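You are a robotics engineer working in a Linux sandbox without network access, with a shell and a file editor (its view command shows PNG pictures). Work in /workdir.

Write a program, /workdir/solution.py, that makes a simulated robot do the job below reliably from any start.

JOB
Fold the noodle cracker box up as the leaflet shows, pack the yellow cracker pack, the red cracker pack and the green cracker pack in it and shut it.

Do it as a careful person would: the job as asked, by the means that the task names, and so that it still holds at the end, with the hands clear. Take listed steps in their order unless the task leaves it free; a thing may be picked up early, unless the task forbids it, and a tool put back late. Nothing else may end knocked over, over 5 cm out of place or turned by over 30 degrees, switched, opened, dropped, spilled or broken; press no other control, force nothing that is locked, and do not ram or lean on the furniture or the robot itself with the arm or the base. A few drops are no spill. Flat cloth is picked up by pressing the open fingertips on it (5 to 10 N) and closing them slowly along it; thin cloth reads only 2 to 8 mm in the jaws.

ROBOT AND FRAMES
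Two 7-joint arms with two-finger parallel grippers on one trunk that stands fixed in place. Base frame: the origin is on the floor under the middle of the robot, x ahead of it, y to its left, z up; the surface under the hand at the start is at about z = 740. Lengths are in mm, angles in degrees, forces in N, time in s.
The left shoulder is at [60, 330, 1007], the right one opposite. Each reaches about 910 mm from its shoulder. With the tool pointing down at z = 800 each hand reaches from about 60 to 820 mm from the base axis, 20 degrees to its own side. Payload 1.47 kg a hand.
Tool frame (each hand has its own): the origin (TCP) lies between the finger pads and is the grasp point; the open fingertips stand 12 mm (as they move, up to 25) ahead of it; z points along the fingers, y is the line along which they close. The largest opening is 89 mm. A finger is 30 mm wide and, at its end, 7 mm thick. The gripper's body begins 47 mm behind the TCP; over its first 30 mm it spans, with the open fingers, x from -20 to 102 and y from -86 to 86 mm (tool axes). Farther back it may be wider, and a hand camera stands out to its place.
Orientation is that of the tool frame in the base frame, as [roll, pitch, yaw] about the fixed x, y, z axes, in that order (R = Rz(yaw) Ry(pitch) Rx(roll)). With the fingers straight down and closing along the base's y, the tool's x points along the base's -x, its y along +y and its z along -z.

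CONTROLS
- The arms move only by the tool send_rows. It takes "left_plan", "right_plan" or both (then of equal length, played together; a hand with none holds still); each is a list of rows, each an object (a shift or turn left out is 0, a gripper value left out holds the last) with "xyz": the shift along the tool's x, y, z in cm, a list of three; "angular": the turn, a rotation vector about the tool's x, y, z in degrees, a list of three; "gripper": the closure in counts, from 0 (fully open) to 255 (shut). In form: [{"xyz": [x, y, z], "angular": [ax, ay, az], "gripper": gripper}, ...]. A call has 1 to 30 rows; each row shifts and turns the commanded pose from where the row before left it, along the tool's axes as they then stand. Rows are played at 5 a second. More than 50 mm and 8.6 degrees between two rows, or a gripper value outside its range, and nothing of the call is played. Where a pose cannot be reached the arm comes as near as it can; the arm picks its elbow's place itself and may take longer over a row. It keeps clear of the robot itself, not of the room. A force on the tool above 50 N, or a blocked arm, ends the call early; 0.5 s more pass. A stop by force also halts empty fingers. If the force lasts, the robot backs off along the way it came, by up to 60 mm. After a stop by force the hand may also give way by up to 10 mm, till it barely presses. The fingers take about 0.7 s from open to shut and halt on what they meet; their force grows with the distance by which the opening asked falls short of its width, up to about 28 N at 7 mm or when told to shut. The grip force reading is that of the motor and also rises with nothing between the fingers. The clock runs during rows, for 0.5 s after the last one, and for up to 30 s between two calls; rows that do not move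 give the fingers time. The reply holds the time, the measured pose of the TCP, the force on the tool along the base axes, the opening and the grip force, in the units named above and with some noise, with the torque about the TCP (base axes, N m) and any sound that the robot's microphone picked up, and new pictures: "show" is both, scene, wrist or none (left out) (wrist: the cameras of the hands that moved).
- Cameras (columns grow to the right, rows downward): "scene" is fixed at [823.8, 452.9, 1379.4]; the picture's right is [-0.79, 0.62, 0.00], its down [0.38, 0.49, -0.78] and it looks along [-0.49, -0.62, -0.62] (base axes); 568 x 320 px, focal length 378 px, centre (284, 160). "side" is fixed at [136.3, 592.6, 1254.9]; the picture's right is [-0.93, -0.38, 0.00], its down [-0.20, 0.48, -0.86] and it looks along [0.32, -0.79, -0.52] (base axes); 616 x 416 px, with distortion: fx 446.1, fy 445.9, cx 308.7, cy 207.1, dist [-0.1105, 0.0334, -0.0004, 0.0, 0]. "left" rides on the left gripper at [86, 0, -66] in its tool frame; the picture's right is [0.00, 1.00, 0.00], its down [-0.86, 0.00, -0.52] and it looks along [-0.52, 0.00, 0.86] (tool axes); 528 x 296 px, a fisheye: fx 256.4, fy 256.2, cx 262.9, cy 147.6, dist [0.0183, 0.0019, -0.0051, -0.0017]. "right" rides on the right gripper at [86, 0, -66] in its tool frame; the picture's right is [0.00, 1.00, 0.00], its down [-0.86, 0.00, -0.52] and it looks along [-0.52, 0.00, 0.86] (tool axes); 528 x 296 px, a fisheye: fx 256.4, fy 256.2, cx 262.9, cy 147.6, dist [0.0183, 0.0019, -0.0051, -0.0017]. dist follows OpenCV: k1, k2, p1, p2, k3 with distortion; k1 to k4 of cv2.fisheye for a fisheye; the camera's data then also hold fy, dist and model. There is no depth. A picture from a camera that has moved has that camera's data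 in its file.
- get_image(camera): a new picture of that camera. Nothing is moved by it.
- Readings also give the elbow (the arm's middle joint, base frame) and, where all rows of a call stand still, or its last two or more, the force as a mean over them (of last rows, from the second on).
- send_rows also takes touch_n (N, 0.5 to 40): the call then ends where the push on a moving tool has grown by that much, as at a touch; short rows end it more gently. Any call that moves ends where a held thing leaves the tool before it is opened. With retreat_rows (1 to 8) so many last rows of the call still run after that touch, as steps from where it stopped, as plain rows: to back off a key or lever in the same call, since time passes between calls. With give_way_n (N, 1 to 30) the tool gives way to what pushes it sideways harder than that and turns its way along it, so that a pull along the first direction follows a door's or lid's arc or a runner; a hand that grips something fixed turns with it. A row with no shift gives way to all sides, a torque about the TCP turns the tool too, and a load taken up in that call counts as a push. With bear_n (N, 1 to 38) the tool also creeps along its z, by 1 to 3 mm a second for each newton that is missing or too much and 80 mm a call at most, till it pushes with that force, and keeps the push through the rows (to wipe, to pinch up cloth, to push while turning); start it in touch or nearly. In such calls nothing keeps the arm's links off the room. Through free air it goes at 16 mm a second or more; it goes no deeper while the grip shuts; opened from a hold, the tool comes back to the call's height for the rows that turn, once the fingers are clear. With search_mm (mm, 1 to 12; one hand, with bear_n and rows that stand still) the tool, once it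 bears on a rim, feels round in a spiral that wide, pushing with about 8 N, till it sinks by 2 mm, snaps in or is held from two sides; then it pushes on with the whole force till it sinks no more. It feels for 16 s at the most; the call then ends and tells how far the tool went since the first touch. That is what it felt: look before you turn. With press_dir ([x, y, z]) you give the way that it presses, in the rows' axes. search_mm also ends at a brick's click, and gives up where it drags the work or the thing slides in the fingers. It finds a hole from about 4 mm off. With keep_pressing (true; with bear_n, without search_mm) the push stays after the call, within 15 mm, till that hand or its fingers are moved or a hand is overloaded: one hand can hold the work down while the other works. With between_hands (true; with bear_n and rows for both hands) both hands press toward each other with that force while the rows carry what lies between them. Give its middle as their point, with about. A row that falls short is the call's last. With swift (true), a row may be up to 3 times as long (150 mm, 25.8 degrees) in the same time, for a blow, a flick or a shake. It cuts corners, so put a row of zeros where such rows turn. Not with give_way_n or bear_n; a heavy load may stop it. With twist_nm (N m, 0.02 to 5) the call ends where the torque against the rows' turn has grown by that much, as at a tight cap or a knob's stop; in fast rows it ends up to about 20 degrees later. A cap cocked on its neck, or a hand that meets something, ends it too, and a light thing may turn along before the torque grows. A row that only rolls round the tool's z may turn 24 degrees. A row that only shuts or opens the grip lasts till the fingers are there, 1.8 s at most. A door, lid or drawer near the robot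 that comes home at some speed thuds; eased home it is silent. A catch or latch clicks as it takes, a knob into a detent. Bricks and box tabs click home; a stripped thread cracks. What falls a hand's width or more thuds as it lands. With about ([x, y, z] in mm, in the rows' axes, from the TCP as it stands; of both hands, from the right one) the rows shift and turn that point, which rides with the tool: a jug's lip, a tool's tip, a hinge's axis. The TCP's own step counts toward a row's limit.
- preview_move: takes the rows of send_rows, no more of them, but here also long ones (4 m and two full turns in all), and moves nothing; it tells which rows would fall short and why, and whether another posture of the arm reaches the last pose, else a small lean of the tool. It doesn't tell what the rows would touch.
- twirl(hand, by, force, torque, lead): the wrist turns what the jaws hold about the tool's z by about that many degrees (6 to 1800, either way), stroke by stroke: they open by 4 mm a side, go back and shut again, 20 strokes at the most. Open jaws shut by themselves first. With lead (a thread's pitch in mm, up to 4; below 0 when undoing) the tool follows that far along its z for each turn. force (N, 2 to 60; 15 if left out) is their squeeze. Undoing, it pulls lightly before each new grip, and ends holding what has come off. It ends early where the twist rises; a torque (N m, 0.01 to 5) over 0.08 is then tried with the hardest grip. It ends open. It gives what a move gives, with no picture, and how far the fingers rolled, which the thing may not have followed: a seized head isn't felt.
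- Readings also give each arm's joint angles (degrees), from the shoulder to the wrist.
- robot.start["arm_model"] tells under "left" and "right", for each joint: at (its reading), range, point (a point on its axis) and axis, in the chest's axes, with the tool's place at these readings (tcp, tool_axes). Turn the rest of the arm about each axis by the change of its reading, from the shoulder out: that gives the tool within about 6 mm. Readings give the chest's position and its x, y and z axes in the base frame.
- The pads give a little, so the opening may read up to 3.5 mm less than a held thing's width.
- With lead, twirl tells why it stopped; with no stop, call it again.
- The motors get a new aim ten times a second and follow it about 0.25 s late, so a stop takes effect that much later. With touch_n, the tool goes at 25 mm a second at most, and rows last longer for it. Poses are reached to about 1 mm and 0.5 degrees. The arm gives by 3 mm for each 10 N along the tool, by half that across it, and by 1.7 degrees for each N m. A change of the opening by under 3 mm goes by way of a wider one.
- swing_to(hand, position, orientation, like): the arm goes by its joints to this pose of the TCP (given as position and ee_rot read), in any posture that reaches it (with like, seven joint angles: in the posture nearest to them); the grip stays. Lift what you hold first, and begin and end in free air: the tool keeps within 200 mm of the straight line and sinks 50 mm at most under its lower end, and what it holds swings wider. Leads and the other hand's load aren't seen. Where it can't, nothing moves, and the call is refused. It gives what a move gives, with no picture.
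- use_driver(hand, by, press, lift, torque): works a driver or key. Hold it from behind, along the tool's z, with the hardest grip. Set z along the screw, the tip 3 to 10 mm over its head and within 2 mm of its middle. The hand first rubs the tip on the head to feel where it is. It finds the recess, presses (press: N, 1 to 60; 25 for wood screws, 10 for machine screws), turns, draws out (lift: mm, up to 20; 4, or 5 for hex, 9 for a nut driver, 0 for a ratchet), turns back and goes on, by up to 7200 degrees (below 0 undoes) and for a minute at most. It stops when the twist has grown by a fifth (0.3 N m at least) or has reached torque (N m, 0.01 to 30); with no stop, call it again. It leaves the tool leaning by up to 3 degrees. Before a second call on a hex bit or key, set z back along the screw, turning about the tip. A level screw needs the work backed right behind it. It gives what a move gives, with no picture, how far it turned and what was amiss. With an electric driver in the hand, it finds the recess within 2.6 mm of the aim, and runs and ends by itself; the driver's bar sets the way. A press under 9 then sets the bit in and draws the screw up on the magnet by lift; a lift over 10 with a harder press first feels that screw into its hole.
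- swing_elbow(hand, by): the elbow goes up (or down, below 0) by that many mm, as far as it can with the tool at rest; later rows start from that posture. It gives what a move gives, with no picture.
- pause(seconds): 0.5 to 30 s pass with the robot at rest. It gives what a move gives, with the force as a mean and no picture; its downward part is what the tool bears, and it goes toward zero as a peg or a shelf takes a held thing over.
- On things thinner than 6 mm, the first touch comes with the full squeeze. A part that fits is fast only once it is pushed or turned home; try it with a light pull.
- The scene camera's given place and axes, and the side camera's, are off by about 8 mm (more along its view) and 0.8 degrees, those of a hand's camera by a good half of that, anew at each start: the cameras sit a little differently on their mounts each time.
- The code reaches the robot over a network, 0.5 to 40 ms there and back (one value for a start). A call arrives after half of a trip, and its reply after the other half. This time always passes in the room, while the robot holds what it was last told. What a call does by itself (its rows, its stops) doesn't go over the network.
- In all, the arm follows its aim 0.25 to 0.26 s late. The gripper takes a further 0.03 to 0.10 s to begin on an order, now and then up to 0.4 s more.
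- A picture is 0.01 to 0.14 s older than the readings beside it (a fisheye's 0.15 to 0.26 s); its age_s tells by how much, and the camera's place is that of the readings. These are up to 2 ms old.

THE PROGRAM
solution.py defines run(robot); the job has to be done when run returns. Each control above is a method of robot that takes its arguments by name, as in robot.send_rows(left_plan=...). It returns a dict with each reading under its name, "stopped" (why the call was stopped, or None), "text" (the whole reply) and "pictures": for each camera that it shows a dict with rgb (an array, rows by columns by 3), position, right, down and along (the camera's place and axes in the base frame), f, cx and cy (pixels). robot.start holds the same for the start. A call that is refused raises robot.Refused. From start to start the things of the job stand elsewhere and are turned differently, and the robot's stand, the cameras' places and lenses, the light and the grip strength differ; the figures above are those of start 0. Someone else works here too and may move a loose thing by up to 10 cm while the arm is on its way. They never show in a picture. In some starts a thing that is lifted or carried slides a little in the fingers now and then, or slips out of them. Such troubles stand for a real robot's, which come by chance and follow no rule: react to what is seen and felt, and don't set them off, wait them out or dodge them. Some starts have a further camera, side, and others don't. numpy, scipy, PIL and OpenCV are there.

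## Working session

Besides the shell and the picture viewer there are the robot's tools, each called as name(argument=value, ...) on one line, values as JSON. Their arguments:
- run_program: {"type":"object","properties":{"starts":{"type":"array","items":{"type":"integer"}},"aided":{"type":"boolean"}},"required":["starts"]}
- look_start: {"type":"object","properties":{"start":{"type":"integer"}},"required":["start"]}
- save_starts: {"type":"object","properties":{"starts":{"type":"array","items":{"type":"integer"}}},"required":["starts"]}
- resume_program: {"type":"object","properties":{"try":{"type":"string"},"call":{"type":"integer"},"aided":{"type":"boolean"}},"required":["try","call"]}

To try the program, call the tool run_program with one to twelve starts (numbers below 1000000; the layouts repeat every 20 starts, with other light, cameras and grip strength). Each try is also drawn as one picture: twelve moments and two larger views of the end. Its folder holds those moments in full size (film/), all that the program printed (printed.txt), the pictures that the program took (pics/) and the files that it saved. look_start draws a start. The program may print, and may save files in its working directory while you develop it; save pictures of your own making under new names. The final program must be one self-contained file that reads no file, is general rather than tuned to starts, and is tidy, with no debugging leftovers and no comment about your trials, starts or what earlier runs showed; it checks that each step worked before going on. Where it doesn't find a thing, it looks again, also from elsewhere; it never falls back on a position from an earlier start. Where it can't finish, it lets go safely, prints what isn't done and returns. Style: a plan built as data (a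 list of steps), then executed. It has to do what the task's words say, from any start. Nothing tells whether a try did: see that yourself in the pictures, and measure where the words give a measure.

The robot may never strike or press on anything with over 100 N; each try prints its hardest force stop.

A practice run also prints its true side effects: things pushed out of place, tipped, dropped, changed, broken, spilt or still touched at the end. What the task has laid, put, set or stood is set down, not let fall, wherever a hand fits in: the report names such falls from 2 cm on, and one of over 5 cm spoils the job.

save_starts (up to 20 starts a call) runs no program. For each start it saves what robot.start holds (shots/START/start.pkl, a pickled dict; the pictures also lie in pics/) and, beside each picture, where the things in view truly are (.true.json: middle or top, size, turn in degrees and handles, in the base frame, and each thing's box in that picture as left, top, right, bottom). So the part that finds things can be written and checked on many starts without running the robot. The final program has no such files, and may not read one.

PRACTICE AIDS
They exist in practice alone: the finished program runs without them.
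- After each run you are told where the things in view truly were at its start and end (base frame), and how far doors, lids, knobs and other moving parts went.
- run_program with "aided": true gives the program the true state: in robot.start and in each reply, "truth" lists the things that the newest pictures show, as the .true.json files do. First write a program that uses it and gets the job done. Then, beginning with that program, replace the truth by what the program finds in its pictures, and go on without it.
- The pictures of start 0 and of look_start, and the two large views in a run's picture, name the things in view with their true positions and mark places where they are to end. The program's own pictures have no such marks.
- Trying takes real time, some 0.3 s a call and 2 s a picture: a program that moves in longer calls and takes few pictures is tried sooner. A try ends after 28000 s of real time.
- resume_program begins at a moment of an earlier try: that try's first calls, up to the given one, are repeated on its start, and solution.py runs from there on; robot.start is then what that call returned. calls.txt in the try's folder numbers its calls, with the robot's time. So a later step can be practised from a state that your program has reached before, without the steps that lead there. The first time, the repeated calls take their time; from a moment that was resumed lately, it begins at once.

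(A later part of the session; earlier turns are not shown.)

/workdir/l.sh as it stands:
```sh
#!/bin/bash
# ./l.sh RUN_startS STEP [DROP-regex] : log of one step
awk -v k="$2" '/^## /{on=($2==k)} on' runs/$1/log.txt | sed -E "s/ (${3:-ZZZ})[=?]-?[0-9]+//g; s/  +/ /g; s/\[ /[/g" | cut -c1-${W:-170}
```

run_program(starts=[202,211,213,216,218,219], aided=true)

```text
start 202: the program ran to its end; ended at 404 s after 297 calls; force stops 0; side effects: none; picture: runs/070_start202/film.png
truly, at the start (base frame, mm): noodle cracker box middle [431.0, -72.0, 741.0], turned -174.0 degrees; yellow cracker pack middle [332.0, 180.0, 750.0], turned -6.0 degrees; noodle cracker box inside top [431.0, -73.0, 743.0], turned -174.0 degrees; red cracker pack middle [356.0, 298.0, 750.0], turned -158.0 degrees; green cracker pack middle [537.0, 257.0, 750.0], turned 62.0 degrees; bamboo slat middle [405.0, 392.0, 756.0], turned 0.0 degrees; dowel cap middle [550.0, 430.0, 749.0], turned 90.0 degrees; bamboo slat middle [405.0, 446.0, 756.0], turned 0.0 degrees; noodle cracker box right side middle [306.0, -85.0, 741.0], turned to 0.0 degrees (shut 90.0, open 0.0); dowel cap middle [605.0, 430.0, 749.0], turned 90.0 degrees; noodle cracker box inner wall middle [413.0, 92.0, 741.0], turned to -0.0 degrees (shut 90.0, open 0.0); noodle cracker box back wall middle [443.0, -182.0, 741.0], turned to -0.0 degrees (shut 90.0, open 0.0); noodle cracker box right back ear middle [318.0, -195.0, 741.0], turned to 0.0 degrees (shut 90.0, open 0.0); dowel cap middle [550.0, 485.0, 749.0], turned 90.0 degrees; bamboo slat middle [405.0, 500.0, 756.0], turned 0.0 degrees; noodle cracker box wall top middle [416.0, 66.0, 741.0], turned to -0.0 degrees (shut 90.0, open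 0.0)
truly, at the end (base frame, mm): noodle cracker box middle [399.0, -108.0, 741.0], turned -173.0 degrees; yellow cracker pack middle [332.0, 180.0, 750.0], turned -6.0 degrees; noodle cracker box inside top [399.0, -110.0, 743.0], turned -173.0 degrees; red cracker pack middle [356.0, 298.0, 750.0], turned -158.0 degrees; green cracker pack middle [537.0, 257.0, 750.0], turned 62.0 degrees; noodle cracker box right back ear middle [295.0, -227.0, 766.0], turned to -37.4 degrees (shut 90.0, open 0.0); noodle cracker box wall top middle [388.0, -25.0, 790.0], turned to 81.7 degrees (shut 90.0, open 0.0); noodle cracker box front wall middle [387.0, -22.0, 766.0], turned to 89.5 degrees (shut 90.0, open 0.0); noodle cracker box inner wall middle [388.0, -29.0, 767.0], turned to 97.4 degrees (shut 90.0, open 0.0); noodle cracker box right side middle [298.0, -121.0, 766.0], turned to 90.9 degrees (shut 90.0, open 0.0); noodle cracker box back wall middle [413.0, -218.0, 741.0], turned to -0.0 degrees (shut 90.0, open 0.0); noodle cracker box left front ear middle [459.0, -16.0, 765.0], turned to 89.6 degrees (shut 90.0, open 0.0); noodle cracker box right front ear middle [317.0, -34.0, 765.0], turned to 89.6 degrees (shut 90.0, open 0.0); noodle cracker box right lid wing middle [312.0, -340.0, 742.0], turned to 0.0 degrees (shut 90.0, open 0.0); noodle cracker box lid middle [426.0, -322.0, 741.0], turned to 0.0 degrees (shut 90.0, open 0.0); noodle cracker box left side middle [499.0, -95.0, 766.0], turned to 90.9 degrees (shut 90.0, open 0.0)
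truly, parts that move: noodle cracker box right side turns from 90 (shut) to 0 (open) degrees: 0 at the start, 0 to 158 on the way, 90.9 at the end; noodle cracker box inner wall turns from 90 (shut) to 0 (open) degrees: -0 at the start, -0 to 140.3 on the way, 97.4 at the end; noodle cracker box back wall turns from 90 (shut) to 0 (open) degrees: -0 at the start, -0.9 to 0.6 on the way, -0 at the end; noodle cracker box right back ear turns from 90 (shut) to 0 (open) degrees: 0 at the start, -69.5 to 0.3 on the way, -37.4 at the end; noodle cracker box wall top turns from 90 (shut) to 0 (open) degrees: -0 at the start, -0.3 to 83.3 on the way, 81.7 at the end; noodle cracker box front wall turns from 90 (shut) to 0 (open) degrees: -0 at the start, -0.1 to 90.7 on the way, 89.5 at the end; noodle cracker box right front ear turns from 90 (shut) to 0 (open) degrees: -0 at the start, -69.5 to 164.6 on the way, 89.6 at the end; noodle cracker box left side turns from 90 (shut) to 0 (open) degrees: 0 at the start, 0 to 157.7 on the way, 90.9 at the end

start 211: the program ran to its end; ended at 585 s after 438 calls; force stops 0; side effects: none; picture: runs/070_start211/film.png
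truly, at the start (base frame, mm): noodle cracker box middle [437.0, -174.0, 741.0], turned 170.0 degrees; yellow cracker pack middle [398.0, 75.0, 750.0], turned -178.0 degrees; noodle cracker box inside top [436.0, -176.0, 743.0], turned 170.0 degrees; red cracker pack middle [385.0, 222.0, 750.0], turned 165.0 degrees; green cracker pack middle [568.0, 142.0, 750.0], turned 18.0 degrees; bamboo slat middle [405.0, 292.0, 756.0], turned 0.0 degrees; bamboo slat middle [405.0, 346.0, 756.0], turned 0.0 degrees; noodle cracker box front wall middle [456.0, -65.0, 741.0], turned to -0.0 degrees (shut 90.0, open 0.0); noodle cracker box back wall middle [418.0, -283.0, 741.0], turned to -0.0 degrees (shut 90.0, open 0.0); noodle cracker box right side middle [313.0, -152.0, 741.0], turned to 0.0 degrees (shut 90.0, open 0.0); noodle cracker box left side middle [561.0, -196.0, 741.0], turned to 0.0 degrees (shut 90.0, open 0.0); noodle cracker box wall top middle [461.0, -38.0, 741.0], turned to -0.0 degrees (shut 90.0, open 0.0); dowel cap middle [550.0, 330.0, 749.0], turned 90.0 degrees; noodle cracker box right front ear middle [333.0, -41.0, 741.0], turned to -0.0 degrees (shut 90.0, open 0.0); noodle cracker box right back ear middle [294.0, -261.0, 741.0], turned to 0.0 degrees (shut 90.0, open 0.0); noodle cracker box inner wall middle [465.0, -11.0, 741.0], turned to -0.0 degrees (shut 90.0, open 0.0)
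truly, at the end (base frame, mm): noodle cracker box middle [400.0, -196.0, 741.0], turned -172.0 degrees; yellow cracker pack middle [398.0, 75.0, 750.0], turned -178.0 degrees; noodle cracker box inside top [400.0, -197.0, 743.0], turned -172.0 degrees; red cracker pack middle [385.0, 222.0, 750.0], turned 165.0 degrees; green cracker pack middle [568.0, 142.0, 750.0], turned 18.0 degrees; noodle cracker box right back ear middle [298.0, -315.0, 766.0], turned to -38.0 degrees (shut 90.0, open 0.0); noodle cracker box wall top middle [389.0, -113.0, 790.0], turned to 80.9 degrees (shut 90.0, open 0.0); noodle cracker box front wall middle [388.0, -110.0, 766.0], turned to 89.5 degrees (shut 90.0, open 0.0); noodle cracker box inner wall middle [389.0, -117.0, 767.0], turned to 98.1 degrees (shut 90.0, open 0.0); noodle cracker box right side middle [300.0, -209.0, 766.0], turned to 90.9 degrees (shut 90.0, open 0.0); noodle cracker box back wall middle [415.0, -305.0, 741.0], turned to 0.0 degrees (shut 90.0, open 0.0); noodle cracker box left front ear middle [460.0, -103.0, 765.0], turned to 89.6 degrees (shut 90.0, open 0.0); noodle cracker box right front ear middle [318.0, -123.0, 765.0], turned to 89.6 degrees (shut 90.0, open 0.0); noodle cracker box right lid wing middle [316.0, -429.0, 742.0], turned to 0.0 degrees (shut 90.0, open 0.0); noodle cracker box lid middle [430.0, -410.0, 741.0], turned to -0.0 degrees (shut 90.0, open 0.0); noodle cracker box left side middle [500.0, -182.0, 766.0], turned to 90.9 degrees (shut 90.0, open 0.0)
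truly, parts that move: noodle cracker box front wall turns from 90 (shut) to 0 (open) degrees: -0 at the start, -0.1 to 90.7 on the way, 89.5 at the end; noodle cracker box back wall turns from 90 (shut) to 0 (open) degrees: -0 at the start, -0.9 to 0.8 on the way, 0 at the end; noodle cracker box right side turns from 90 (shut) to 0 (open) degrees: 0 at the start, -0.1 to 158.4 on the way, 90.9 at the end; noodle cracker box left side turns from 90 (shut) to 0 (open) degrees: 0 at the start, 0 to 157.9 on the way, 90.9 at the end; noodle cracker box wall top turns from 90 (shut) to 0 (open) degrees: -0 at the start, -0.1 to 84.1 on the way, 80.9 at the end; noodle cracker box right front ear turns from 90 (shut) to 0 (open) degrees: -0 at the start, -70.6 to 165.9 on the way, 89.6 at the end; noodle cracker box right back ear turns from 90 (shut) to 0 (open) degrees: 0 at the start, -70.6 to 0.2 on the way, -38 at the end; noodle cracker box inner wall turns from 90 (shut) to 0 (open) degrees: -0 at the start, -0 to 140.8 on the way, 98.1 at the end

start 213: the program ran to its end; ended at 459 s after 333 calls; force stops 0; side effects: none; picture: runs/070_start213/film.png
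truly, at the start (base frame, mm): noodle cracker box middle [404.0, -216.0, 741.0], turned -158.0 degrees; yellow cracker pack middle [351.0, 81.0, 750.0], turned 90.0 degrees; noodle cracker box inside top [404.0, -217.0, 743.0], turned -158.0 degrees; red cracker pack middle [474.0, 85.0, 750.0], turned -102.0 degrees; green cracker pack middle [282.0, 88.0, 750.0], turned -91.0 degrees; noodle cracker box back wall middle [446.0, -318.0, 741.0], turned to -0.0 degrees (shut 90.0, open 0.0); noodle cracker box left back ear middle [562.0, -270.0, 741.0], turned to 0.0 degrees (shut 90.0, open 0.0); noodle cracker box lid middle [486.0, -416.0, 741.0], turned to 0.0 degrees (shut 90.0, open 0.0); noodle cracker box left lid wing middle [594.0, -374.0, 741.0], turned to 0.0 degrees (shut 90.0, open 0.0); noodle cracker box left side middle [520.0, -168.0, 741.0], turned to 0.0 degrees (shut 90.0, open 0.0); noodle cracker box right back ear middle [330.0, -366.0, 741.0], turned to 0.0 degrees (shut 90.0, open 0.0); bamboo slat middle [405.0, 192.0, 756.0], turned 0.0 degrees; noodle cracker box right lid wing middle [381.0, -463.0, 741.0], turned to 0.0 degrees (shut 90.0, open 0.0); box leaflet middle [761.0, -373.0, 873.0], turned -78.0 degrees; noodle cracker box inner wall middle [341.0, -63.0, 741.0], turned to -0.0 degrees (shut 90.0, open 0.0); noodle cracker box lid flap middle [525.0, -509.0, 741.0], turned to 0.0 degrees (shut 90.0, open 0.0)
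truly, at the end (base frame, mm): noodle cracker box middle [396.0, -220.0, 741.0], turned -172.0 degrees; yellow cracker pack middle [351.0, 81.0, 750.0], turned 90.0 degrees; noodle cracker box inside top [396.0, -222.0, 743.0], turned -172.0 degrees; red cracker pack middle [474.0, 85.0, 750.0], turned -102.0 degrees; green cracker pack middle [282.0, 88.0, 750.0], turned -91.0 degrees; noodle cracker box right back ear middle [295.0, -340.0, 766.0], turned to -37.4 degrees (shut 90.0, open 0.0); noodle cracker box wall top middle [384.0, -137.0, 790.0], turned to 82.9 degrees (shut 90.0, open 0.0); noodle cracker box front wall middle [383.0, -134.0, 766.0], turned to 89.4 degrees (shut 90.0, open 0.0); noodle cracker box inner wall middle [384.0, -141.0, 767.0], turned to 96.2 degrees (shut 90.0, open 0.0); noodle cracker box right side middle [296.0, -235.0, 766.0], turned to 91.0 degrees (shut 90.0, open 0.0); noodle cracker box back wall middle [412.0, -330.0, 741.0], turned to 0.0 degrees (shut 90.0, open 0.0); noodle cracker box left front ear middle [455.0, -127.0, 765.0], turned to 89.6 degrees (shut 90.0, open 0.0); noodle cracker box right front ear middle [313.0, -148.0, 765.0], turned to 89.6 degrees (shut 90.0, open 0.0); noodle cracker box right lid wing middle [313.0, -454.0, 742.0], turned to 0.0 degrees (shut 90.0, open 0.0); noodle cracker box lid middle [427.0, -434.0, 741.0], turned to -0.0 degrees (shut 90.0, open 0.0); noodle cracker box left side middle [496.0, -205.0, 766.0], turned to 91.0 degrees (shut 90.0, open 0.0)
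truly, parts that move: noodle cracker box back wall turns from 90 (shut) to 0 (open) degrees: -0 at the start, -1.5 to 0.9 on the way, 0 at the end; noodle cracker box left back ear turns from 90 (shut) to 0 (open) degrees: 0 at the start, -68 to 0.1 on the way, -32.4 at the end; noodle cracker box lid turns from 90 (shut) to 0 (open) degrees: 0 at the start, -0.5 to 0.1 on the way, -0 at the end; noodle cracker box left lid wing turns from 90 (shut) to 0 (open) degrees: 0 at the start, 0 to 0 on the way, 0 at the end; noodle cracker box left side turns from 90 (shut) to 0 (open) degrees: 0 at the start, 0 to 157.7 on the way, 91 at the end; noodle cracker box right back ear turns from 90 (shut) to 0 (open) degrees: 0 at the start, -69.5 to 0.1 on the way, -37.4 at the end; noodle cracker box right lid wing turns from 90 (shut) to 0 (open) degrees: 0 at the start, 0 to 0 on the way, 0 at the end; noodle cracker box inner wall turns from 90 (shut) to 0 (open) degrees: -0 at the start, -0 to 141 on the way, 96.2 at the end

start 216: the program ran to its end; ended at 482 s after 357 calls; force stops 0; side effects: none; picture: runs/070_start216/film.png
truly, at the start (base frame, mm): noodle cracker box middle [454.0, -158.0, 741.0], turned -159.0 degrees; yellow cracker pack middle [389.0, 67.0, 750.0], turned -162.0 degrees; noodle cracker box inside top [455.0, -160.0, 743.0], turned -159.0 degrees; red cracker pack middle [371.0, 185.0, 750.0], turned 14.0 degrees; green cracker pack middle [663.0, 73.0, 750.0], turned -121.0 degrees; noodle cracker box back wall middle [493.0, -262.0, 741.0], turned to -0.0 degrees (shut 90.0, open 0.0); noodle cracker box left back ear middle [611.0, -217.0, 741.0], turned to 0.0 degrees (shut 90.0, open 0.0); noodle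 cracker box lid middle [531.0, -361.0, 741.0], turned to 0.0 degrees (shut 90.0, open 0.0); box leaflet middle [764.0, -266.0, 873.0], turned -81.0 degrees; noodle cracker box left lid wing middle [640.0, -323.0, 741.0], turned to 0.0 degrees (shut 90.0, open 0.0); noodle cracker box left side middle [572.0, -114.0, 741.0], turned to 0.0 degrees (shut 90.0, open 0.0); noodle cracker box right back ear middle [376.0, -306.0, 741.0], turned to 0.0 degrees (shut 90.0, open 0.0); noodle cracker box right lid wing middle [424.0, -404.0, 741.0], turned to 0.0 degrees (shut 90.0, open 0.0); noodle cracker box right side middle [337.0, -203.0, 741.0], turned to 0.0 degrees (shut 90.0, open 0.0); noodle cracker box lid flap middle [566.0, -455.0, 741.0], turned to 0.0 degrees (shut 90.0, open 0.0); bamboo slat middle [405.0, 292.0, 756.0], turned 0.0 degrees
truly, at the end (base frame, mm): noodle cracker box middle [398.0, -198.0, 742.0], turned -172.0 degrees; yellow cracker pack middle [389.0, 67.0, 750.0], turned -162.0 degrees; noodle cracker box inside top [399.0, -199.0, 743.0], turned -172.0 degrees; red cracker pack middle [371.0, 185.0, 750.0], turned 14.0 degrees; green cracker pack middle [663.0, 73.0, 750.0], turned -121.0 degrees; noodle cracker box right back ear middle [295.0, -317.0, 766.0], turned to -38.6 degrees (shut 90.0, open 0.0); noodle cracker box wall top middle [387.0, -115.0, 790.0], turned to 81.9 degrees (shut 90.0, open 0.0); noodle cracker box front wall middle [387.0, -112.0, 766.0], turned to 89.5 degrees (shut 90.0, open 0.0); noodle cracker box inner wall middle [388.0, -119.0, 767.0], turned to 97.1 degrees (shut 90.0, open 0.0); noodle cracker box left front ear middle [459.0, -105.0, 765.0], turned to 89.6 degrees (shut 90.0, open 0.0);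 noodle cracker box right side middle [298.0, -211.0, 766.0], turned to 91.0 degrees (shut 90.0, open 0.0); noodle cracker box back wall middle [413.0, -307.0, 741.0], turned to -0.0 degrees (shut 90.0, open 0.0); noodle cracker box right front ear middle [316.0, -124.0, 765.0], turned to 89.6 degrees (shut 90.0, open 0.0); noodle cracker box right lid wing middle [313.0, -430.0, 742.0], turned to 0.0 degrees (shut 90.0, open 0.0); noodle cracker box lid middle [427.0, -412.0, 741.0], turned to 0.0 degrees (shut 90.0, open 0.0); noodle cracker box left side middle [499.0, -184.0, 766.0], turned to 91.0 degrees (shut 90.0, open 0.0)
truly, parts that move: noodle cracker box back wall turns from 90 (shut) to 0 (open) degrees: -0 at the start, -1.3 to 0.5 on the way, -0 at the end; noodle cracker box left back ear turns from 90 (shut) to 0 (open) degrees: 0 at the start, -69.3 to 0.5 on the way, -36.2 at the end; noodle cracker box lid turns from 90 (shut) to 0 (open) degrees: 0 at the start, -0.5 to 0.1 on the way, 0 at the end; noodle cracker box left lid wing turns from 90 (shut) to 0 (open) degrees: 0 at the start, 0 to 0.1 on the way, 0.1 at the end; noodle cracker box left side turns from 90 (shut) to 0 (open) degrees: 0 at the start, -0.2 to 158 on the way, 91 at the end; noodle cracker box right back ear turns from 90 (shut) to 0 (open) degrees: 0 at the start, -71.4 to 0.3 on the way, -38.6 at the end; noodle cracker box right lid wing turns from 90 (shut) to 0 (open) degrees: 0 at the start, 0 to 0 on the way, 0 at the end; noodle cracker box right side turns from 90 (shut) to 0 (open) degrees: 0 at the start, 0 to 158.6 on the way, 91 at the end

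start 218: the program ran to its end; ended at 540 s after 380 calls; force stops 0; side effects: none; picture: runs/070_start218/film.png
truly, at the start (base frame, mm): noodle cracker box middle [442.0, -292.0, 741.0], turned 148.0 degrees; yellow cracker pack middle [344.0, 33.0, 750.0], turned 25.0 degrees; noodle cracker box inside top [441.0, -293.0, 743.0], turned 148.0 degrees; red cracker pack middle [386.0, 220.0, 750.0], turned 4.0 degrees; green cracker pack middle [566.0, -1.0, 750.0], turned -86.0 degrees; bamboo slat middle [405.0, 292.0, 756.0], turned 0.0 degrees; noodle cracker box back wall middle [384.0, -386.0, 741.0], turned to -0.0 degrees (shut 90.0, open 0.0); noodle cracker box right back ear middle [277.0, -319.0, 741.0], turned to 0.0 degrees (shut 90.0, open 0.0); noodle cracker box right side middle [335.0, -225.0, 741.0], turned to 0.0 degrees (shut 90.0, open 0.0); bamboo slat middle [405.0, 346.0, 756.0], turned 0.0 degrees; noodle cracker box right front ear middle [394.0, -130.0, 741.0], turned to -0.0 degrees (shut 90.0, open 0.0); dowel cap middle [550.0, 330.0, 749.0], turned 90.0 degrees; noodle cracker box left back ear middle [491.0, -451.0, 741.0], turned to 0.0 degrees (shut 90.0, open 0.0); noodle cracker box left side middle [549.0, -358.0, 741.0], turned to 0.0 degrees (shut 90.0, open 0.0); noodle cracker box lid middle [328.0, -475.0, 741.0], turned to -0.0 degrees (shut 90.0, open 0.0); noodle cracker box front wall middle [500.0, -197.0, 741.0], turned to -0.0 degrees (shut 90.0, open 0.0)
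truly, at the end (base frame, mm): noodle cracker box middle [405.0, -247.0, 742.0], turned -174.0 degrees; yellow cracker pack middle [344.0, 33.0, 750.0], turned 25.0 degrees; noodle cracker box inside top [405.0, -248.0, 743.0], turned -174.0 degrees; red cracker pack middle [386.0, 220.0, 750.0], turned 4.0 degrees; green cracker pack middle [566.0, -1.0, 750.0], turned -86.0 degrees; noodle cracker box right back ear middle [299.0, -363.0, 766.0], turned to -38.7 degrees (shut 90.0, open 0.0); noodle cracker box wall top middle [395.0, -164.0, 790.0], turned to 80.2 degrees (shut 90.0, open 0.0); noodle cracker box front wall middle [395.0, -160.0, 766.0], turned to 89.5 degrees (shut 90.0, open 0.0); noodle cracker box inner wall middle [396.0, -167.0, 767.0], turned to 98.8 degrees (shut 90.0, open 0.0); noodle cracker box right side middle [304.0, -258.0, 766.0], turned to 91.0 degrees (shut 90.0, open 0.0); noodle cracker box back wall middle [417.0, -357.0, 742.0], turned to -0.0 degrees (shut 90.0, open 0.0); noodle cracker box left front ear middle [467.0, -156.0, 765.0], turned to 89.6 degrees (shut 90.0, open 0.0); noodle cracker box right front ear middle [324.0, -172.0, 765.0], turned to 89.6 degrees (shut 90.0, open 0.0); noodle cracker box right lid wing middle [314.0, -477.0, 742.0], turned to 0.0 degrees (shut 90.0, open 0.0); noodle cracker box lid middle [428.0, -462.0, 741.0], turned to 0.0 degrees (shut 90.0, open 0.0); noodle cracker box left side middle [505.0, -235.0, 766.0], turned to 91.0 degrees (shut 90.0, open 0.0)
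truly, parts that move: noodle cracker box back wall turns from 90 (shut) to 0 (open) degrees: -0 at the start, -0.8 to 0.7 on the way, -0 at the end; noodle cracker box right back ear turns from 90 (shut) to 0 (open) degrees: 0 at the start, -71.8 to 0.2 on the way, -38.7 at the end; noodle cracker box right side turns from 90 (shut) to 0 (open) degrees: 0 at the start, -0.1 to 158.7 on the way, 91 at the end; noodle cracker box right front ear turns from 90 (shut) to 0 (open) degrees: -0 at the start, -71.8 to 165.3 on the way, 89.6 at the end; noodle cracker box left back ear turns from 90 (shut) to 0 (open) degrees: 0 at the start, -68 to 0.5 on the way, -32.3 at the end; noodle cracker box left side turns from 90 (shut) to 0 (open) degrees: 0 at the start, 0 to 157.7 on the way, 91 at the end; noodle cracker box lid turns from 90 (shut) to 0 (open) degrees: -0 at the start, -0.3 to 0.1 on the way, 0 at the end; noodle cracker box front wall turns from 90 (shut) to 0 (open) degrees: -0 at the start, -0.1 to 90.7 on the way, 89.5 at the end

start 219: the program ran to its end; ended at 416 s after 302 calls; force stops 0; side effects: none; picture: runs/070_start219/film.png
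truly, at the start (base frame, mm): noodle cracker box middle [370.0, -202.0, 741.0], turned -171.0 degrees; yellow cracker pack middle [357.0, 48.0, 750.0], turned 2.0 degrees; noodle cracker box inside top [370.0, -203.0, 743.0], turned -171.0 degrees; red cracker pack middle [306.0, 154.0, 750.0], turned -17.0 degrees; green cracker pack middle [552.0, 100.0, 750.0], turned 29.0 degrees; noodle cracker box left back ear middle [511.0, -291.0, 741.0], turned to 0.0 degrees (shut 90.0, open 0.0); noodle cracker box back wall middle [387.0, -311.0, 741.0], turned to -0.0 degrees (shut 90.0, open 0.0); noodle cracker box left side middle [494.0, -182.0, 741.0], turned to 0.0 degrees (shut 90.0, open 0.0); bamboo slat middle [355.0, 242.0, 756.0], turned 0.0 degrees; noodle cracker box left lid wing middle [518.0, -400.0, 741.0], turned to 0.0 degrees (shut 90.0, open 0.0); dowel cap middle [500.0, 280.0, 749.0], turned 90.0 degrees; noodle cracker box lid middle [404.0, -415.0, 741.0], turned to 0.0 degrees (shut 90.0, open 0.0); noodle cracker box left front ear middle [476.0, -71.0, 741.0], turned to -0.0 degrees (shut 90.0, open 0.0); noodle cracker box inner wall middle [344.0, -39.0, 741.0], turned to -0.0 degrees (shut 90.0, open 0.0); box leaflet middle [715.0, -222.0, 873.0], turned -85.0 degrees; dowel cap middle [555.0, 280.0, 749.0], turned 90.0 degrees
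truly, at the end (base frame, mm): noodle cracker box middle [402.0, -216.0, 742.0], turned -172.0 degrees; yellow cracker pack middle [357.0, 48.0, 750.0], turned 2.0 degrees; noodle cracker box inside top [402.0, -218.0, 743.0], turned -172.0 degrees; red cracker pack middle [306.0, 154.0, 750.0], turned -17.0 degrees; green cracker pack middle [552.0, 100.0, 750.0], turned 29.0 degrees; noodle cracker box right back ear middle [302.0, -337.0, 766.0], turned to -33.9 degrees (shut 90.0, open 0.0); noodle cracker box wall top middle [391.0, -133.0, 790.0], turned to 82.4 degrees (shut 90.0, open 0.0); noodle cracker box front wall middle [390.0, -130.0, 766.0], turned to 89.5 degrees (shut 90.0, open 0.0); noodle cracker box inner wall middle [391.0, -137.0, 767.0], turned to 96.7 degrees (shut 90.0, open 0.0); noodle cracker box right side middle [302.0, -230.0, 766.0], turned to 91.0 degrees (shut 90.0, open 0.0); noodle cracker box back wall middle [417.0, -326.0, 742.0], turned to -0.0 degrees (shut 90.0, open 0.0); noodle cracker box left front ear middle [462.0, -124.0, 765.0], turned to 89.6 degrees (shut 90.0, open 0.0); noodle cracker box right front ear middle [320.0, -143.0, 765.0], turned to 89.6 degrees (shut 90.0, open 0.0); noodle cracker box right lid wing middle [318.0, -449.0, 742.0], turned to 0.0 degrees (shut 90.0, open 0.0); noodle cracker box lid middle [432.0, -430.0, 741.0], turned to 0.0 degrees (shut 90.0, open 0.0); noodle cracker box left side middle [502.0, -202.0, 766.0], turned to 91.0 degrees (shut 90.0, open 0.0)
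truly, parts that move: noodle cracker box left back ear turns from 90 (shut) to 0 (open) degrees: 0 at the start, -68.9 to 0.5 on the way, -35 at the end; noodle cracker box back wall turns from 90 (shut) to 0 (open) degrees: -0 at the start, -1.2 to 0.5 on the way, -0 at the end; noodle cracker box left side turns from 90 (shut) to 0 (open) degrees: 0 at the start, 0 to 157.9 on the way, 91 at the end; noodle cracker box left lid wing turns from 90 (shut) to 0 (open) degrees: 0 at the start, 0 to 0 on the way, 0 at the end; noodle cracker box lid turns from 90 (shut) to 0 (open) degrees: 0 at the start, -0.3 to 0.1 on the way, 0 at the end; noodle cracker box left front ear turns from 90 (shut) to 0 (open) degrees: -0 at the start, -69 to 165.8 on the way, 89.6 at the end; noodle cracker box inner wall turns from 90 (shut) to 0 (open) degrees: -0 at the start, -0 to 140.8 on the way, 96.7 at the end; noodle cracker box right back ear turns from 90 (shut) to 0 (open) degrees: 0 at the start, -64.8 to 0 on the way, -33.9 at the end
```

```bash
cd /workdir; for d in runs/070_*; do echo "== $d"; grep -E '^!!|LEANT|BAD|REACH' $d/log.txt | sed -E 's/ [A-Z]+[=?]-?[0-9]+//g; s/  +/ /g' | cut -c1-220 | uniq -c; done
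```

```text
== runs/070_start202
      1  V19 l share 0.75 n97 0.6s err[ 2.6 -7.9]-0.4 BAD
      1 !! The box is packed and shut.
== runs/070_start211
      1  V18 r share 0.47 n36 0.5s err[-1. -0.7]0.3 BAD
      1  V22 r share 0.83 n78 3.4s err[-2.1 -0.5]-0.2 NS*15(-0)! BAD
      1 !! Could not fold up the near side: the near side stands at -0 degrees only.
      1  V27 r share 0.46 n44 0.6s err[-3.8 1.5]-1.2 BAD
      1  V29 r share 0.78 n67 2.1s err[-3.1 -3.7]-0.4 NS*20(-0)! BAD
      1 !! Could not fold up the near side: the near side stands at -0 degrees only.
      1 !! The box is packed and shut.
== runs/070_start213
      1 258 350 pinch_side:1210 L[-56.8 29.7 100.3] F[ 0.2 -0. 0. ] w33 box[0.5 2. ]0 REACH left row 2 (row 2: the arm would meet the other arm; short by 23.0 mm and 0.0 degrees)
      1 !! Could not fold the inner wall over the ears and lock its tabs: a pose is out of reach.
      1 !! The box is packed and shut.
== runs/070_start216
      1 277 370 pinch_side:1210 L[-70.1 28.1 100.1] F[-0.4 -0.6 1.5] w33 box[0.5 0. ]0 REACH left row 2 (row 2: the arm would meet the other arm; short by 35.0 mm and 0.0 degrees)
      1 !! Could not fold the inner wall over the ears and lock its tabs: a pose is out of reach.
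      1 !! The box is packed and shut.
== runs/070_start218
      1  V15 r share 0.44 n28 0.5s err[-5.9 -3.3]-1.5 BAD
      1  V16 r share 0.31 n24 0.4s err[-4.4 14.1]-1.5 BAD
      1 !! Could not fold up the near side: the near side stands at 3 degrees only.
      1 306 429 pinch_side:1210 L[-75.6 28.3 98.7] F[ 0. 0.2 -0.4] w28 box[0.5 1.6]0 REACH left row 1 (row 1: the arm would meet the other arm; short by 10.0 mm and 0.0 degrees)
      1 !! Could not fold the inner wall over the ears and lock its tabs: a pose is out of reach.
      1 !! The box is packed and shut.
== runs/070_start219
      1  V19 l share 0.73 n82 0.6s err[-0.3 -7.2]0.2 BAD
      1 !! The box is packed and shut.
```

```bash
cd /workdir; W=140 ./l.sh 070_start211 3 'NBE|NFE' | head -64; echo; W=140 ./l.sh 070_start218 3 'NBE|NFE' | head -40
```

```text
## 3 fold up the near side call 88 t 104 frame [385.2 -184. 740. ] 4.8 box[0.8 -1. ]0 
 89 106 clear_hands:1174 L[-0.2 129.8 149.2] F[0.1 -0.3 -0.1] w0 R[-19.8 -220. 149.9] F[0.6 0.7 0. ] w0 box[0.8 -1. ]0 
 90 108 hold_down:1182 R[-128. 31. 124.4] F[0.1 -0.4 -0.8] w70 box[0.8 -1. ]0 rq[-1 -46 42 161 32 64]
 92 112 hold_down:1184 L[49.8 74.3 104.1] F[-0.5 0.1 -0.1] w0 box[0.8 -1. ]0 
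 93 113 hold_down:1184 L[54.5 66.9 66.2] F[1. -0.1 0.9] w0 box[0.8 -1. ]0 
 94 115 lower:1165 L[56.1 69.2 11.3] F[0.2 0.4 0.1] w0 box[0.8 -1. ]0 
 95 116 hold_down:1186 L[56.1 69.2 11.5] F[0.3 0.2 0.1] w0 box[0.8 -1. ]0 
 96 117 hold_down:1186 L[55.7 68.1 10.5] F[0.5 0.1 -0.4] w0 box[0.8 -1. ]0 
 97 120 keep_pressi:812 L[55.9 66.6 4.4] F[-3.8 4.3 23.5] w0 box[0.8 -1. ]0 
 98 120 find_box:1063 R[-126.8 34.1 124.8] F[0.7 -0.5 0.4] w70 box[0.8 -1. ]0 
 V17 r share 0.95 n88 0.2s err[-0.1 1.4]-0.4
100 122 catch_edge:898 R[-122.4 31.8 3.2] F[-0.1 -0.8 0.2] w70 box[0.1 -1.4]0 
101 123 catch_edge:898 R[-122. 33.6 6.2] F[0.5 0.2 -0.5] w70 box[0.1 -1.4]0 
102 124 catch_edge:899 R[-120.7 34. 4.4] F[0.2 1. 0.3] w70 box[0.1 -1.4]0 
103 125 catch_edge:899 R[-119.8 32.3 3. ] F[-0.5 -0.6 -0.2] w70 box[0.1 -1.4]0 
104 126 catch_edge:903 R[-111.9 32.7 5.8] F[-1.6 -0.9 2.4] w70 box[0.1 -1.4]0 
105 127 catch_edge:903 R[-107. 33.5 6.5] F[0.5 -0.2 0.3] w70 box[0.1 -1.4]0 
106 128 catch_edge:903 R[-104. 34.1 6.5] F[-0.1 -0.7 -0.6] w70 box[0.1 -1.4]-1 
107 129 catch_edge:903 R[-99.6 32.8 8. ] F[0.3 -0.2 1.3] w70 box[0.1 -1.4]-1 
108 130 catch_edge:903 R[-95.3 32.7 7.4] F[-0.2 0. -0.8] w70 box[0.1 -1.4]-1 
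109 131 pry:915 R[-126. 34.6 39.1] F[1.5 1.4 -0.1] w70 box[1.1 -1.5]-1 
110 132 find_box:1063 R[-125.7 31.5 102.2] F[0.6 -0.2 -0.9] w70 box[1.1 -1.5]-1 
111 133 find_box:1063 R[-126.8 33.9 124.4] F[-0.3 0.1 -0.6] w70 box[1.1 -1.5]-1 
 V18 r share 0.47 n36 0.5s err[-1. -0.7]0.3 BAD
113 134 find_box:1063 R[-125.5 33.9 174.2] F[0.5 0.5 0.6] w70 box[1.1 -1.5]-1 
 V19 r share 0.51 n43 0.4s err[-0. -0.2]0.6
115 136 find_box:1063 R[-127. 31.5 223.8] F[-0.2 0.6 -0.7] w70 box[1.1 -1.5]-1 
 V20 r share 0.60 n58 0.5s err[-0.7 0.9]0.6
117 139 stand_up:942 R[-120.3 34.9 18.2] F[0.8 0.2 -0.6] w70 box[0.7 -0.9]-1 
118 140 stand_up:942 R[-123. 32.5 18.4] F[0.1 -0.4 0.5] w70 box[0.7 -0.9]-1 
119 141 stand_up:948 R[-104.8 32.2 23.9] F[-0.1 -0.9 0.3] w70 box[0.7 -0.9]-1 
120 143 stand_up:948 R[-70.2 33.5 39.5] F[-0.1 -0.3 -0.6] w70 box[0.7 -0.9]-1 
121 144 fold_over:963 R[-58.8 34. 29.2] F[0.3 -0. 0.3] w30 box[0.7 -0.9]-1 
122 146 fold_over:964 R[-53.9 33. 20.5] F[-0.6 -0.2 -0.1] w30 box[0.7 -0.9]-1 
123 146 fold_over:971 R[-53.9 33. 20.6] F[-1.1 0.6 0.2] w30 box[0.7 -0.9]-1 
124 147 fold_over:971 R[-53.8 33.2 18.3] F[-0.5 -0.1 -0.6] w30 box[0.7 -0.9]-1 
125 153 fold_over:972 L[55.4 66.3 4.6] F[-2.5 3.1 23.7] w0 R[-53.4 33.2 18.4] F[-0. -0. -0.1] w30 box[0.7 -0.9]-1 
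126 154 fold_over:974 R[-105.9 31.9 45.8] F[-0.7 0.5 -0.5] w60 box[0.6 -1.9]-1 
127 155 lean_out:978 R[-128.9 30.6 45. ] F[0.6 -0.2 0.7] w60 box[0.6 -1.9]-1 
128 157 lean_out:979 R[-137.4 32.8 43.9] F[-0.8 0.5 -0.4] w60 box[0.6 -1.9]-1 
129 159 leave:982 R[-109.4 31.3 79.4] F[-0.3 -0.3 -1.4] w60 box[0.6 -1.9]-1 
130 159 find_box:1063 R[-108.6 31.2 100.9] F[0.5 0.4 0.5] w60 box[0.6 -1.9]-1 
131 160 find_box:1063 R[-127.5 34. 124.4] F[0.4 0.5 0.2] w70 box[0.6 -1.9]-1 
 V21 r share 0.84 n72 2.3s err[-0.5 0.4]0.5 NS*-1(-0)
133 164 find_box:1063 R[-126.7 31.5 175.1] F[0.1 0.5 0.2] w70 box[0.5 -0.4]-0 
 V22 r share 0.83 n78 3.4s err[-2.1 -0.5]-0.2 NS*15(-0)! BAD
135 168 find_box:1063 R[-124.2 34.6 227.4] F[-0.1 0. 1.2] w70 box[2.1 0.5]0 
136 169 find_box:1063 R[-124.3 34.7 227.4] F[-0.3 -0.3 -0.1] w70 box[2.1 0.5]0 
 V23 r share 0.91 n96 3.2s err[-0.2 2.3]0.4 NS*-0(-0)
!! Could not fold up the near side: the near side stands at -0 degrees only.
138 173 withdraw:1145 L[49.6 71.1 18.1] F[0.1 0.2 -0.4] w0 box[0.2 -2.3]-0 
139 173 withdraw:1145 L[50.4 71. 18.7] F[0.1 -0.2 0.1] w0 box[0.2 -2.3]-0 
140 174 withdraw:1146 L[48.7 70.2 101.1] F[-0.1 -0.6 -0.6] w0 box[0.2 -2.3]-0 
141 178 clear_hands:1174 L[2.2 130.4 148.3] F[-0.7 0.2 0.4] w0 R[-19.9 -220.1 149.3] F[-0.7 -0.5 -1.2] w0 box[0.2 -2.3]-0 
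142 179 clear_hands:1174 L[1.2 130.7 148.6] F[0.8 -0.1 0. ] w0 R[-19.6 -219.9 150.3] F[-0.2 0.1 0.1] w0 box[0.2 -2.3]-0 
143 180 find_box:1063 L[30.1 80.4 192.4] F[0.3 0.3 -0.4] w60 box[0.2 -2.3]-0 
 V24 l share 0.89 n172 0.2s err[-1. 0.8]0.5
145 181 clear_hands:1174 L[-0.5 131.9 147.8] F[-0.3 0.6 0.2] w0 R[-20.1 -220.7 149.6] F[0. 0.3 -0.6] w0 box[1. -0.9]-0 
146 183 hold_down:1182 R[-125.6 35.6 125.1] F[0.7 -0.1 0.7] w70 box[1. -0.9]-0 
147 186 hold_down:1184 L[50.9 71.3 104.8] F[-1.1 -0.7 -0.3] w0 box[1. -0.9]-0 
148 187 hold_down:1184 L[55.9 64.9 67.1] F[0. 0.3 0.5] w0 box[1. -0.9]-0 
149 187 hold_down:1184 L[56.3 65.1 66.2] F[0.1 0.1 -0.1] w0 box[1. -0.9]-0 
150 190 lower:1165 L[55.6 68.3 9.9] F[-0.4 0.7 -0.1] w0 box[1. -0.9]-0 
151 191 hold_down:1186 L[55.8 68.1 10.3] F[-0.3 0.1 -0.3] w0 box[1. -0.9]-0 

## 3 fold up the near side call 63 t 86 frame [389. -233.7 740. ] 4.5 box[0. -0.3]1 
 64 88 clear_hands:1174 L[-0.4 129.6 150.5] F[0.4 -0.1 0.3] w0 R[-20. -220.2 149.9] F[-0.3 0.5 0.3] w0 box[0. -0.3]1 
 65 90 hold_down:1182 R[-124.3 32.8 124.4] F[-0.1 0.4 -0.6] w70 box[0. -0.3]1 
 67 94 hold_down:1184 L[50. 73.6 104.4] F[-0.4 -0.1 0.2] w0 box[0. -0.3]1 
 68 94 hold_down:1184 L[55.2 67.7 63.9] F[-0.6 -0.7 0.3] w0 box[0. -0.3]1 
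 69 97 lower:1165 L[55.6 68.4 12.3] F[0.7 0.1 0.4] w0 box[0. -0.3]1 
 70 98 hold_down:1186 L[55.9 68.5 12.6] F[0. 0.3 0. ] w0 box[0. -0.3]1 
 71 99 hold_down:1186 L[54.3 67.9 11.3] F[0.6 -0. 0.4] w0 box[0. -0.3]1 
 72 101 keep_pressi:812 L[55.7 66.1 4.4] F[-3.3 3.2 22.9] w0 box[0.9 -1.4]1 
 73 103 find_box:1063 R[-127. 33.5 125.3] F[0.8 1.1 0.7] w70 box[0.9 -1.4]1 
 V14 r share 0.96 n77 0.2s err[-0.5 0.2]-0.6
 75 104 catch_edge:898 R[-123. 33.6 3.8] F[0.3 0.6 -0.2] w70 box[0.5 -0.1]1 rj4=178.8
 76 105 catch_edge:898 R[-121.8 33.5 6.2] F[0.3 -0.3 0.5] w70 box[0.5 -0.1]1 rj4=178.7
 77 106 catch_edge:899 R[-119.6 33. 3.5] F[-1.1 -0.3 0.9] w70 box[0.5 -0.1]1 rj4=178.4
 78 107 catch_edge:899 R[-119.6 32.9 3.6] F[-0.3 -0.1 0.2] w70 box[0.5 -0.1]1 rj4=178.4
 79 108 catch_edge:903 R[-112.4 33.4 5.1] F[-2.8 -0.2 3.8] w71 box[0.5 -0.1]1 
 80 109 catch_edge:903 R[-108.1 33.4 6. ] F[-3. 0.1 4.2] w71 box[0.5 -0.1]1 
 81 110 catch_edge:903 R[-103.2 33.7 6.5] F[0.8 -0.5 0.1] w70 box[0.5 -0.1]1 
 82 111 catch_edge:903 R[-99.1 32.7 6.7] F[0.5 -0.4 -0.3] w70 box[0.5 -0.1]-0 
 83 112 catch_edge:903 R[-94.7 33. 8.2] F[0.1 -0.5 -0.1] w70 box[0.5 -0.1]-0 
 84 113 pry:915 R[-125.8 33.1 40.1] F[-0.7 0.1 0.2] w70 box[0.5 -0.1]-0 rj4=179.0
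 85 114 find_box:1063 R[-123.9 33.6 100.4] F[-0.3 0.6 0.6] w70 box[0.5 -0.1]-0 
 86 115 find_box:1063 R[-128. 33.8 124.8] F[-0.7 0.2 0.2] w70 box[0.5 -0.1]-0 
 V15 r share 0.44 n28 0.5s err[-5.9 -3.3]-1.5 BAD
 88 117 find_box:1063 R[-126.5 31.8 174.3] F[1.7 -0. 0. ] w70 box[0.5 -0.1]-0 
 V16 r share 0.31 n24 0.4s err[-4.4 14.1]-1.5 BAD
 90 118 find_box:1063 R[-127.5 32.6 227. ] F[-0.6 -0.1 -0.2] w70 box[0.5 -0.1]-0 
 V17 r share 0.54 n44 0.5s err[-0.9 -1. ]0.2
 92 121 stand_up:942 R[-121.6 33.5 18.7] F[0.7 -0.2 0.3] w70 box[0.9 1. ]-0 rj4=178.7
 93 122 stand_up:942 R[-121.6 32. 17.7] F[0.4 -0. 0.6] w70 box[0.9 1. ]-0 rj4=178.9
 94 124 stand_up:948 R[-103.4 31.4 21.3] F[-0.4 0.1 1. ] w70 box[0.9 1. ]-0 
 95 126 stand_up:948 R[-69.2 31.5 37.7] F[0. 0.2 -1.1] w70 box[0.9 1. ]-0 
 96 127 fold_over:963 R[-56.6 33. 28.1] F[0.3 -0.3 0. ] w30 box[0.9 1. ]-0 
 97 129 fold_over:964 R[-50.3 32.1 17.3] F[0.8 0. -1.4] w30 box[0.9 1. ]-0 
 98 134 fold_over:972 L[56.1 68. 4.6] F[-3. 2.9 23.2] w0 R[-50.3 32.1 17.4] F[0. 0.1 0.1] w30 box[0.9 1. ]-0 
 99 136 fold_over:974 R[-102.4 32.5 42.3] F[0.3 -0.2 0.5] w60 box[0.9 1. ]-0 
100 137 lean_out:978 R[-125.7 31.8 42.8] F[0.1 -0.7 -0.2] w60 box[0.9 1. ]-0 rj4=178.9
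101 138 lean_out:979 R[-134.7 31.5 43.8] F[0.7 0.2 -0.5] w60 box[0.9 1. ]-0 rj4=179.1
102 140 leave:982 R[-105.7 31.1 76.3] F[-0.2 -0.8 0.1] w60 box[0.9 1. ]-0 
103 141 find_box:1063 R[-106.3 31.2 97.9] F[-0.7 0.4 0.3] w60 box[0.9 1. ]-0 
```

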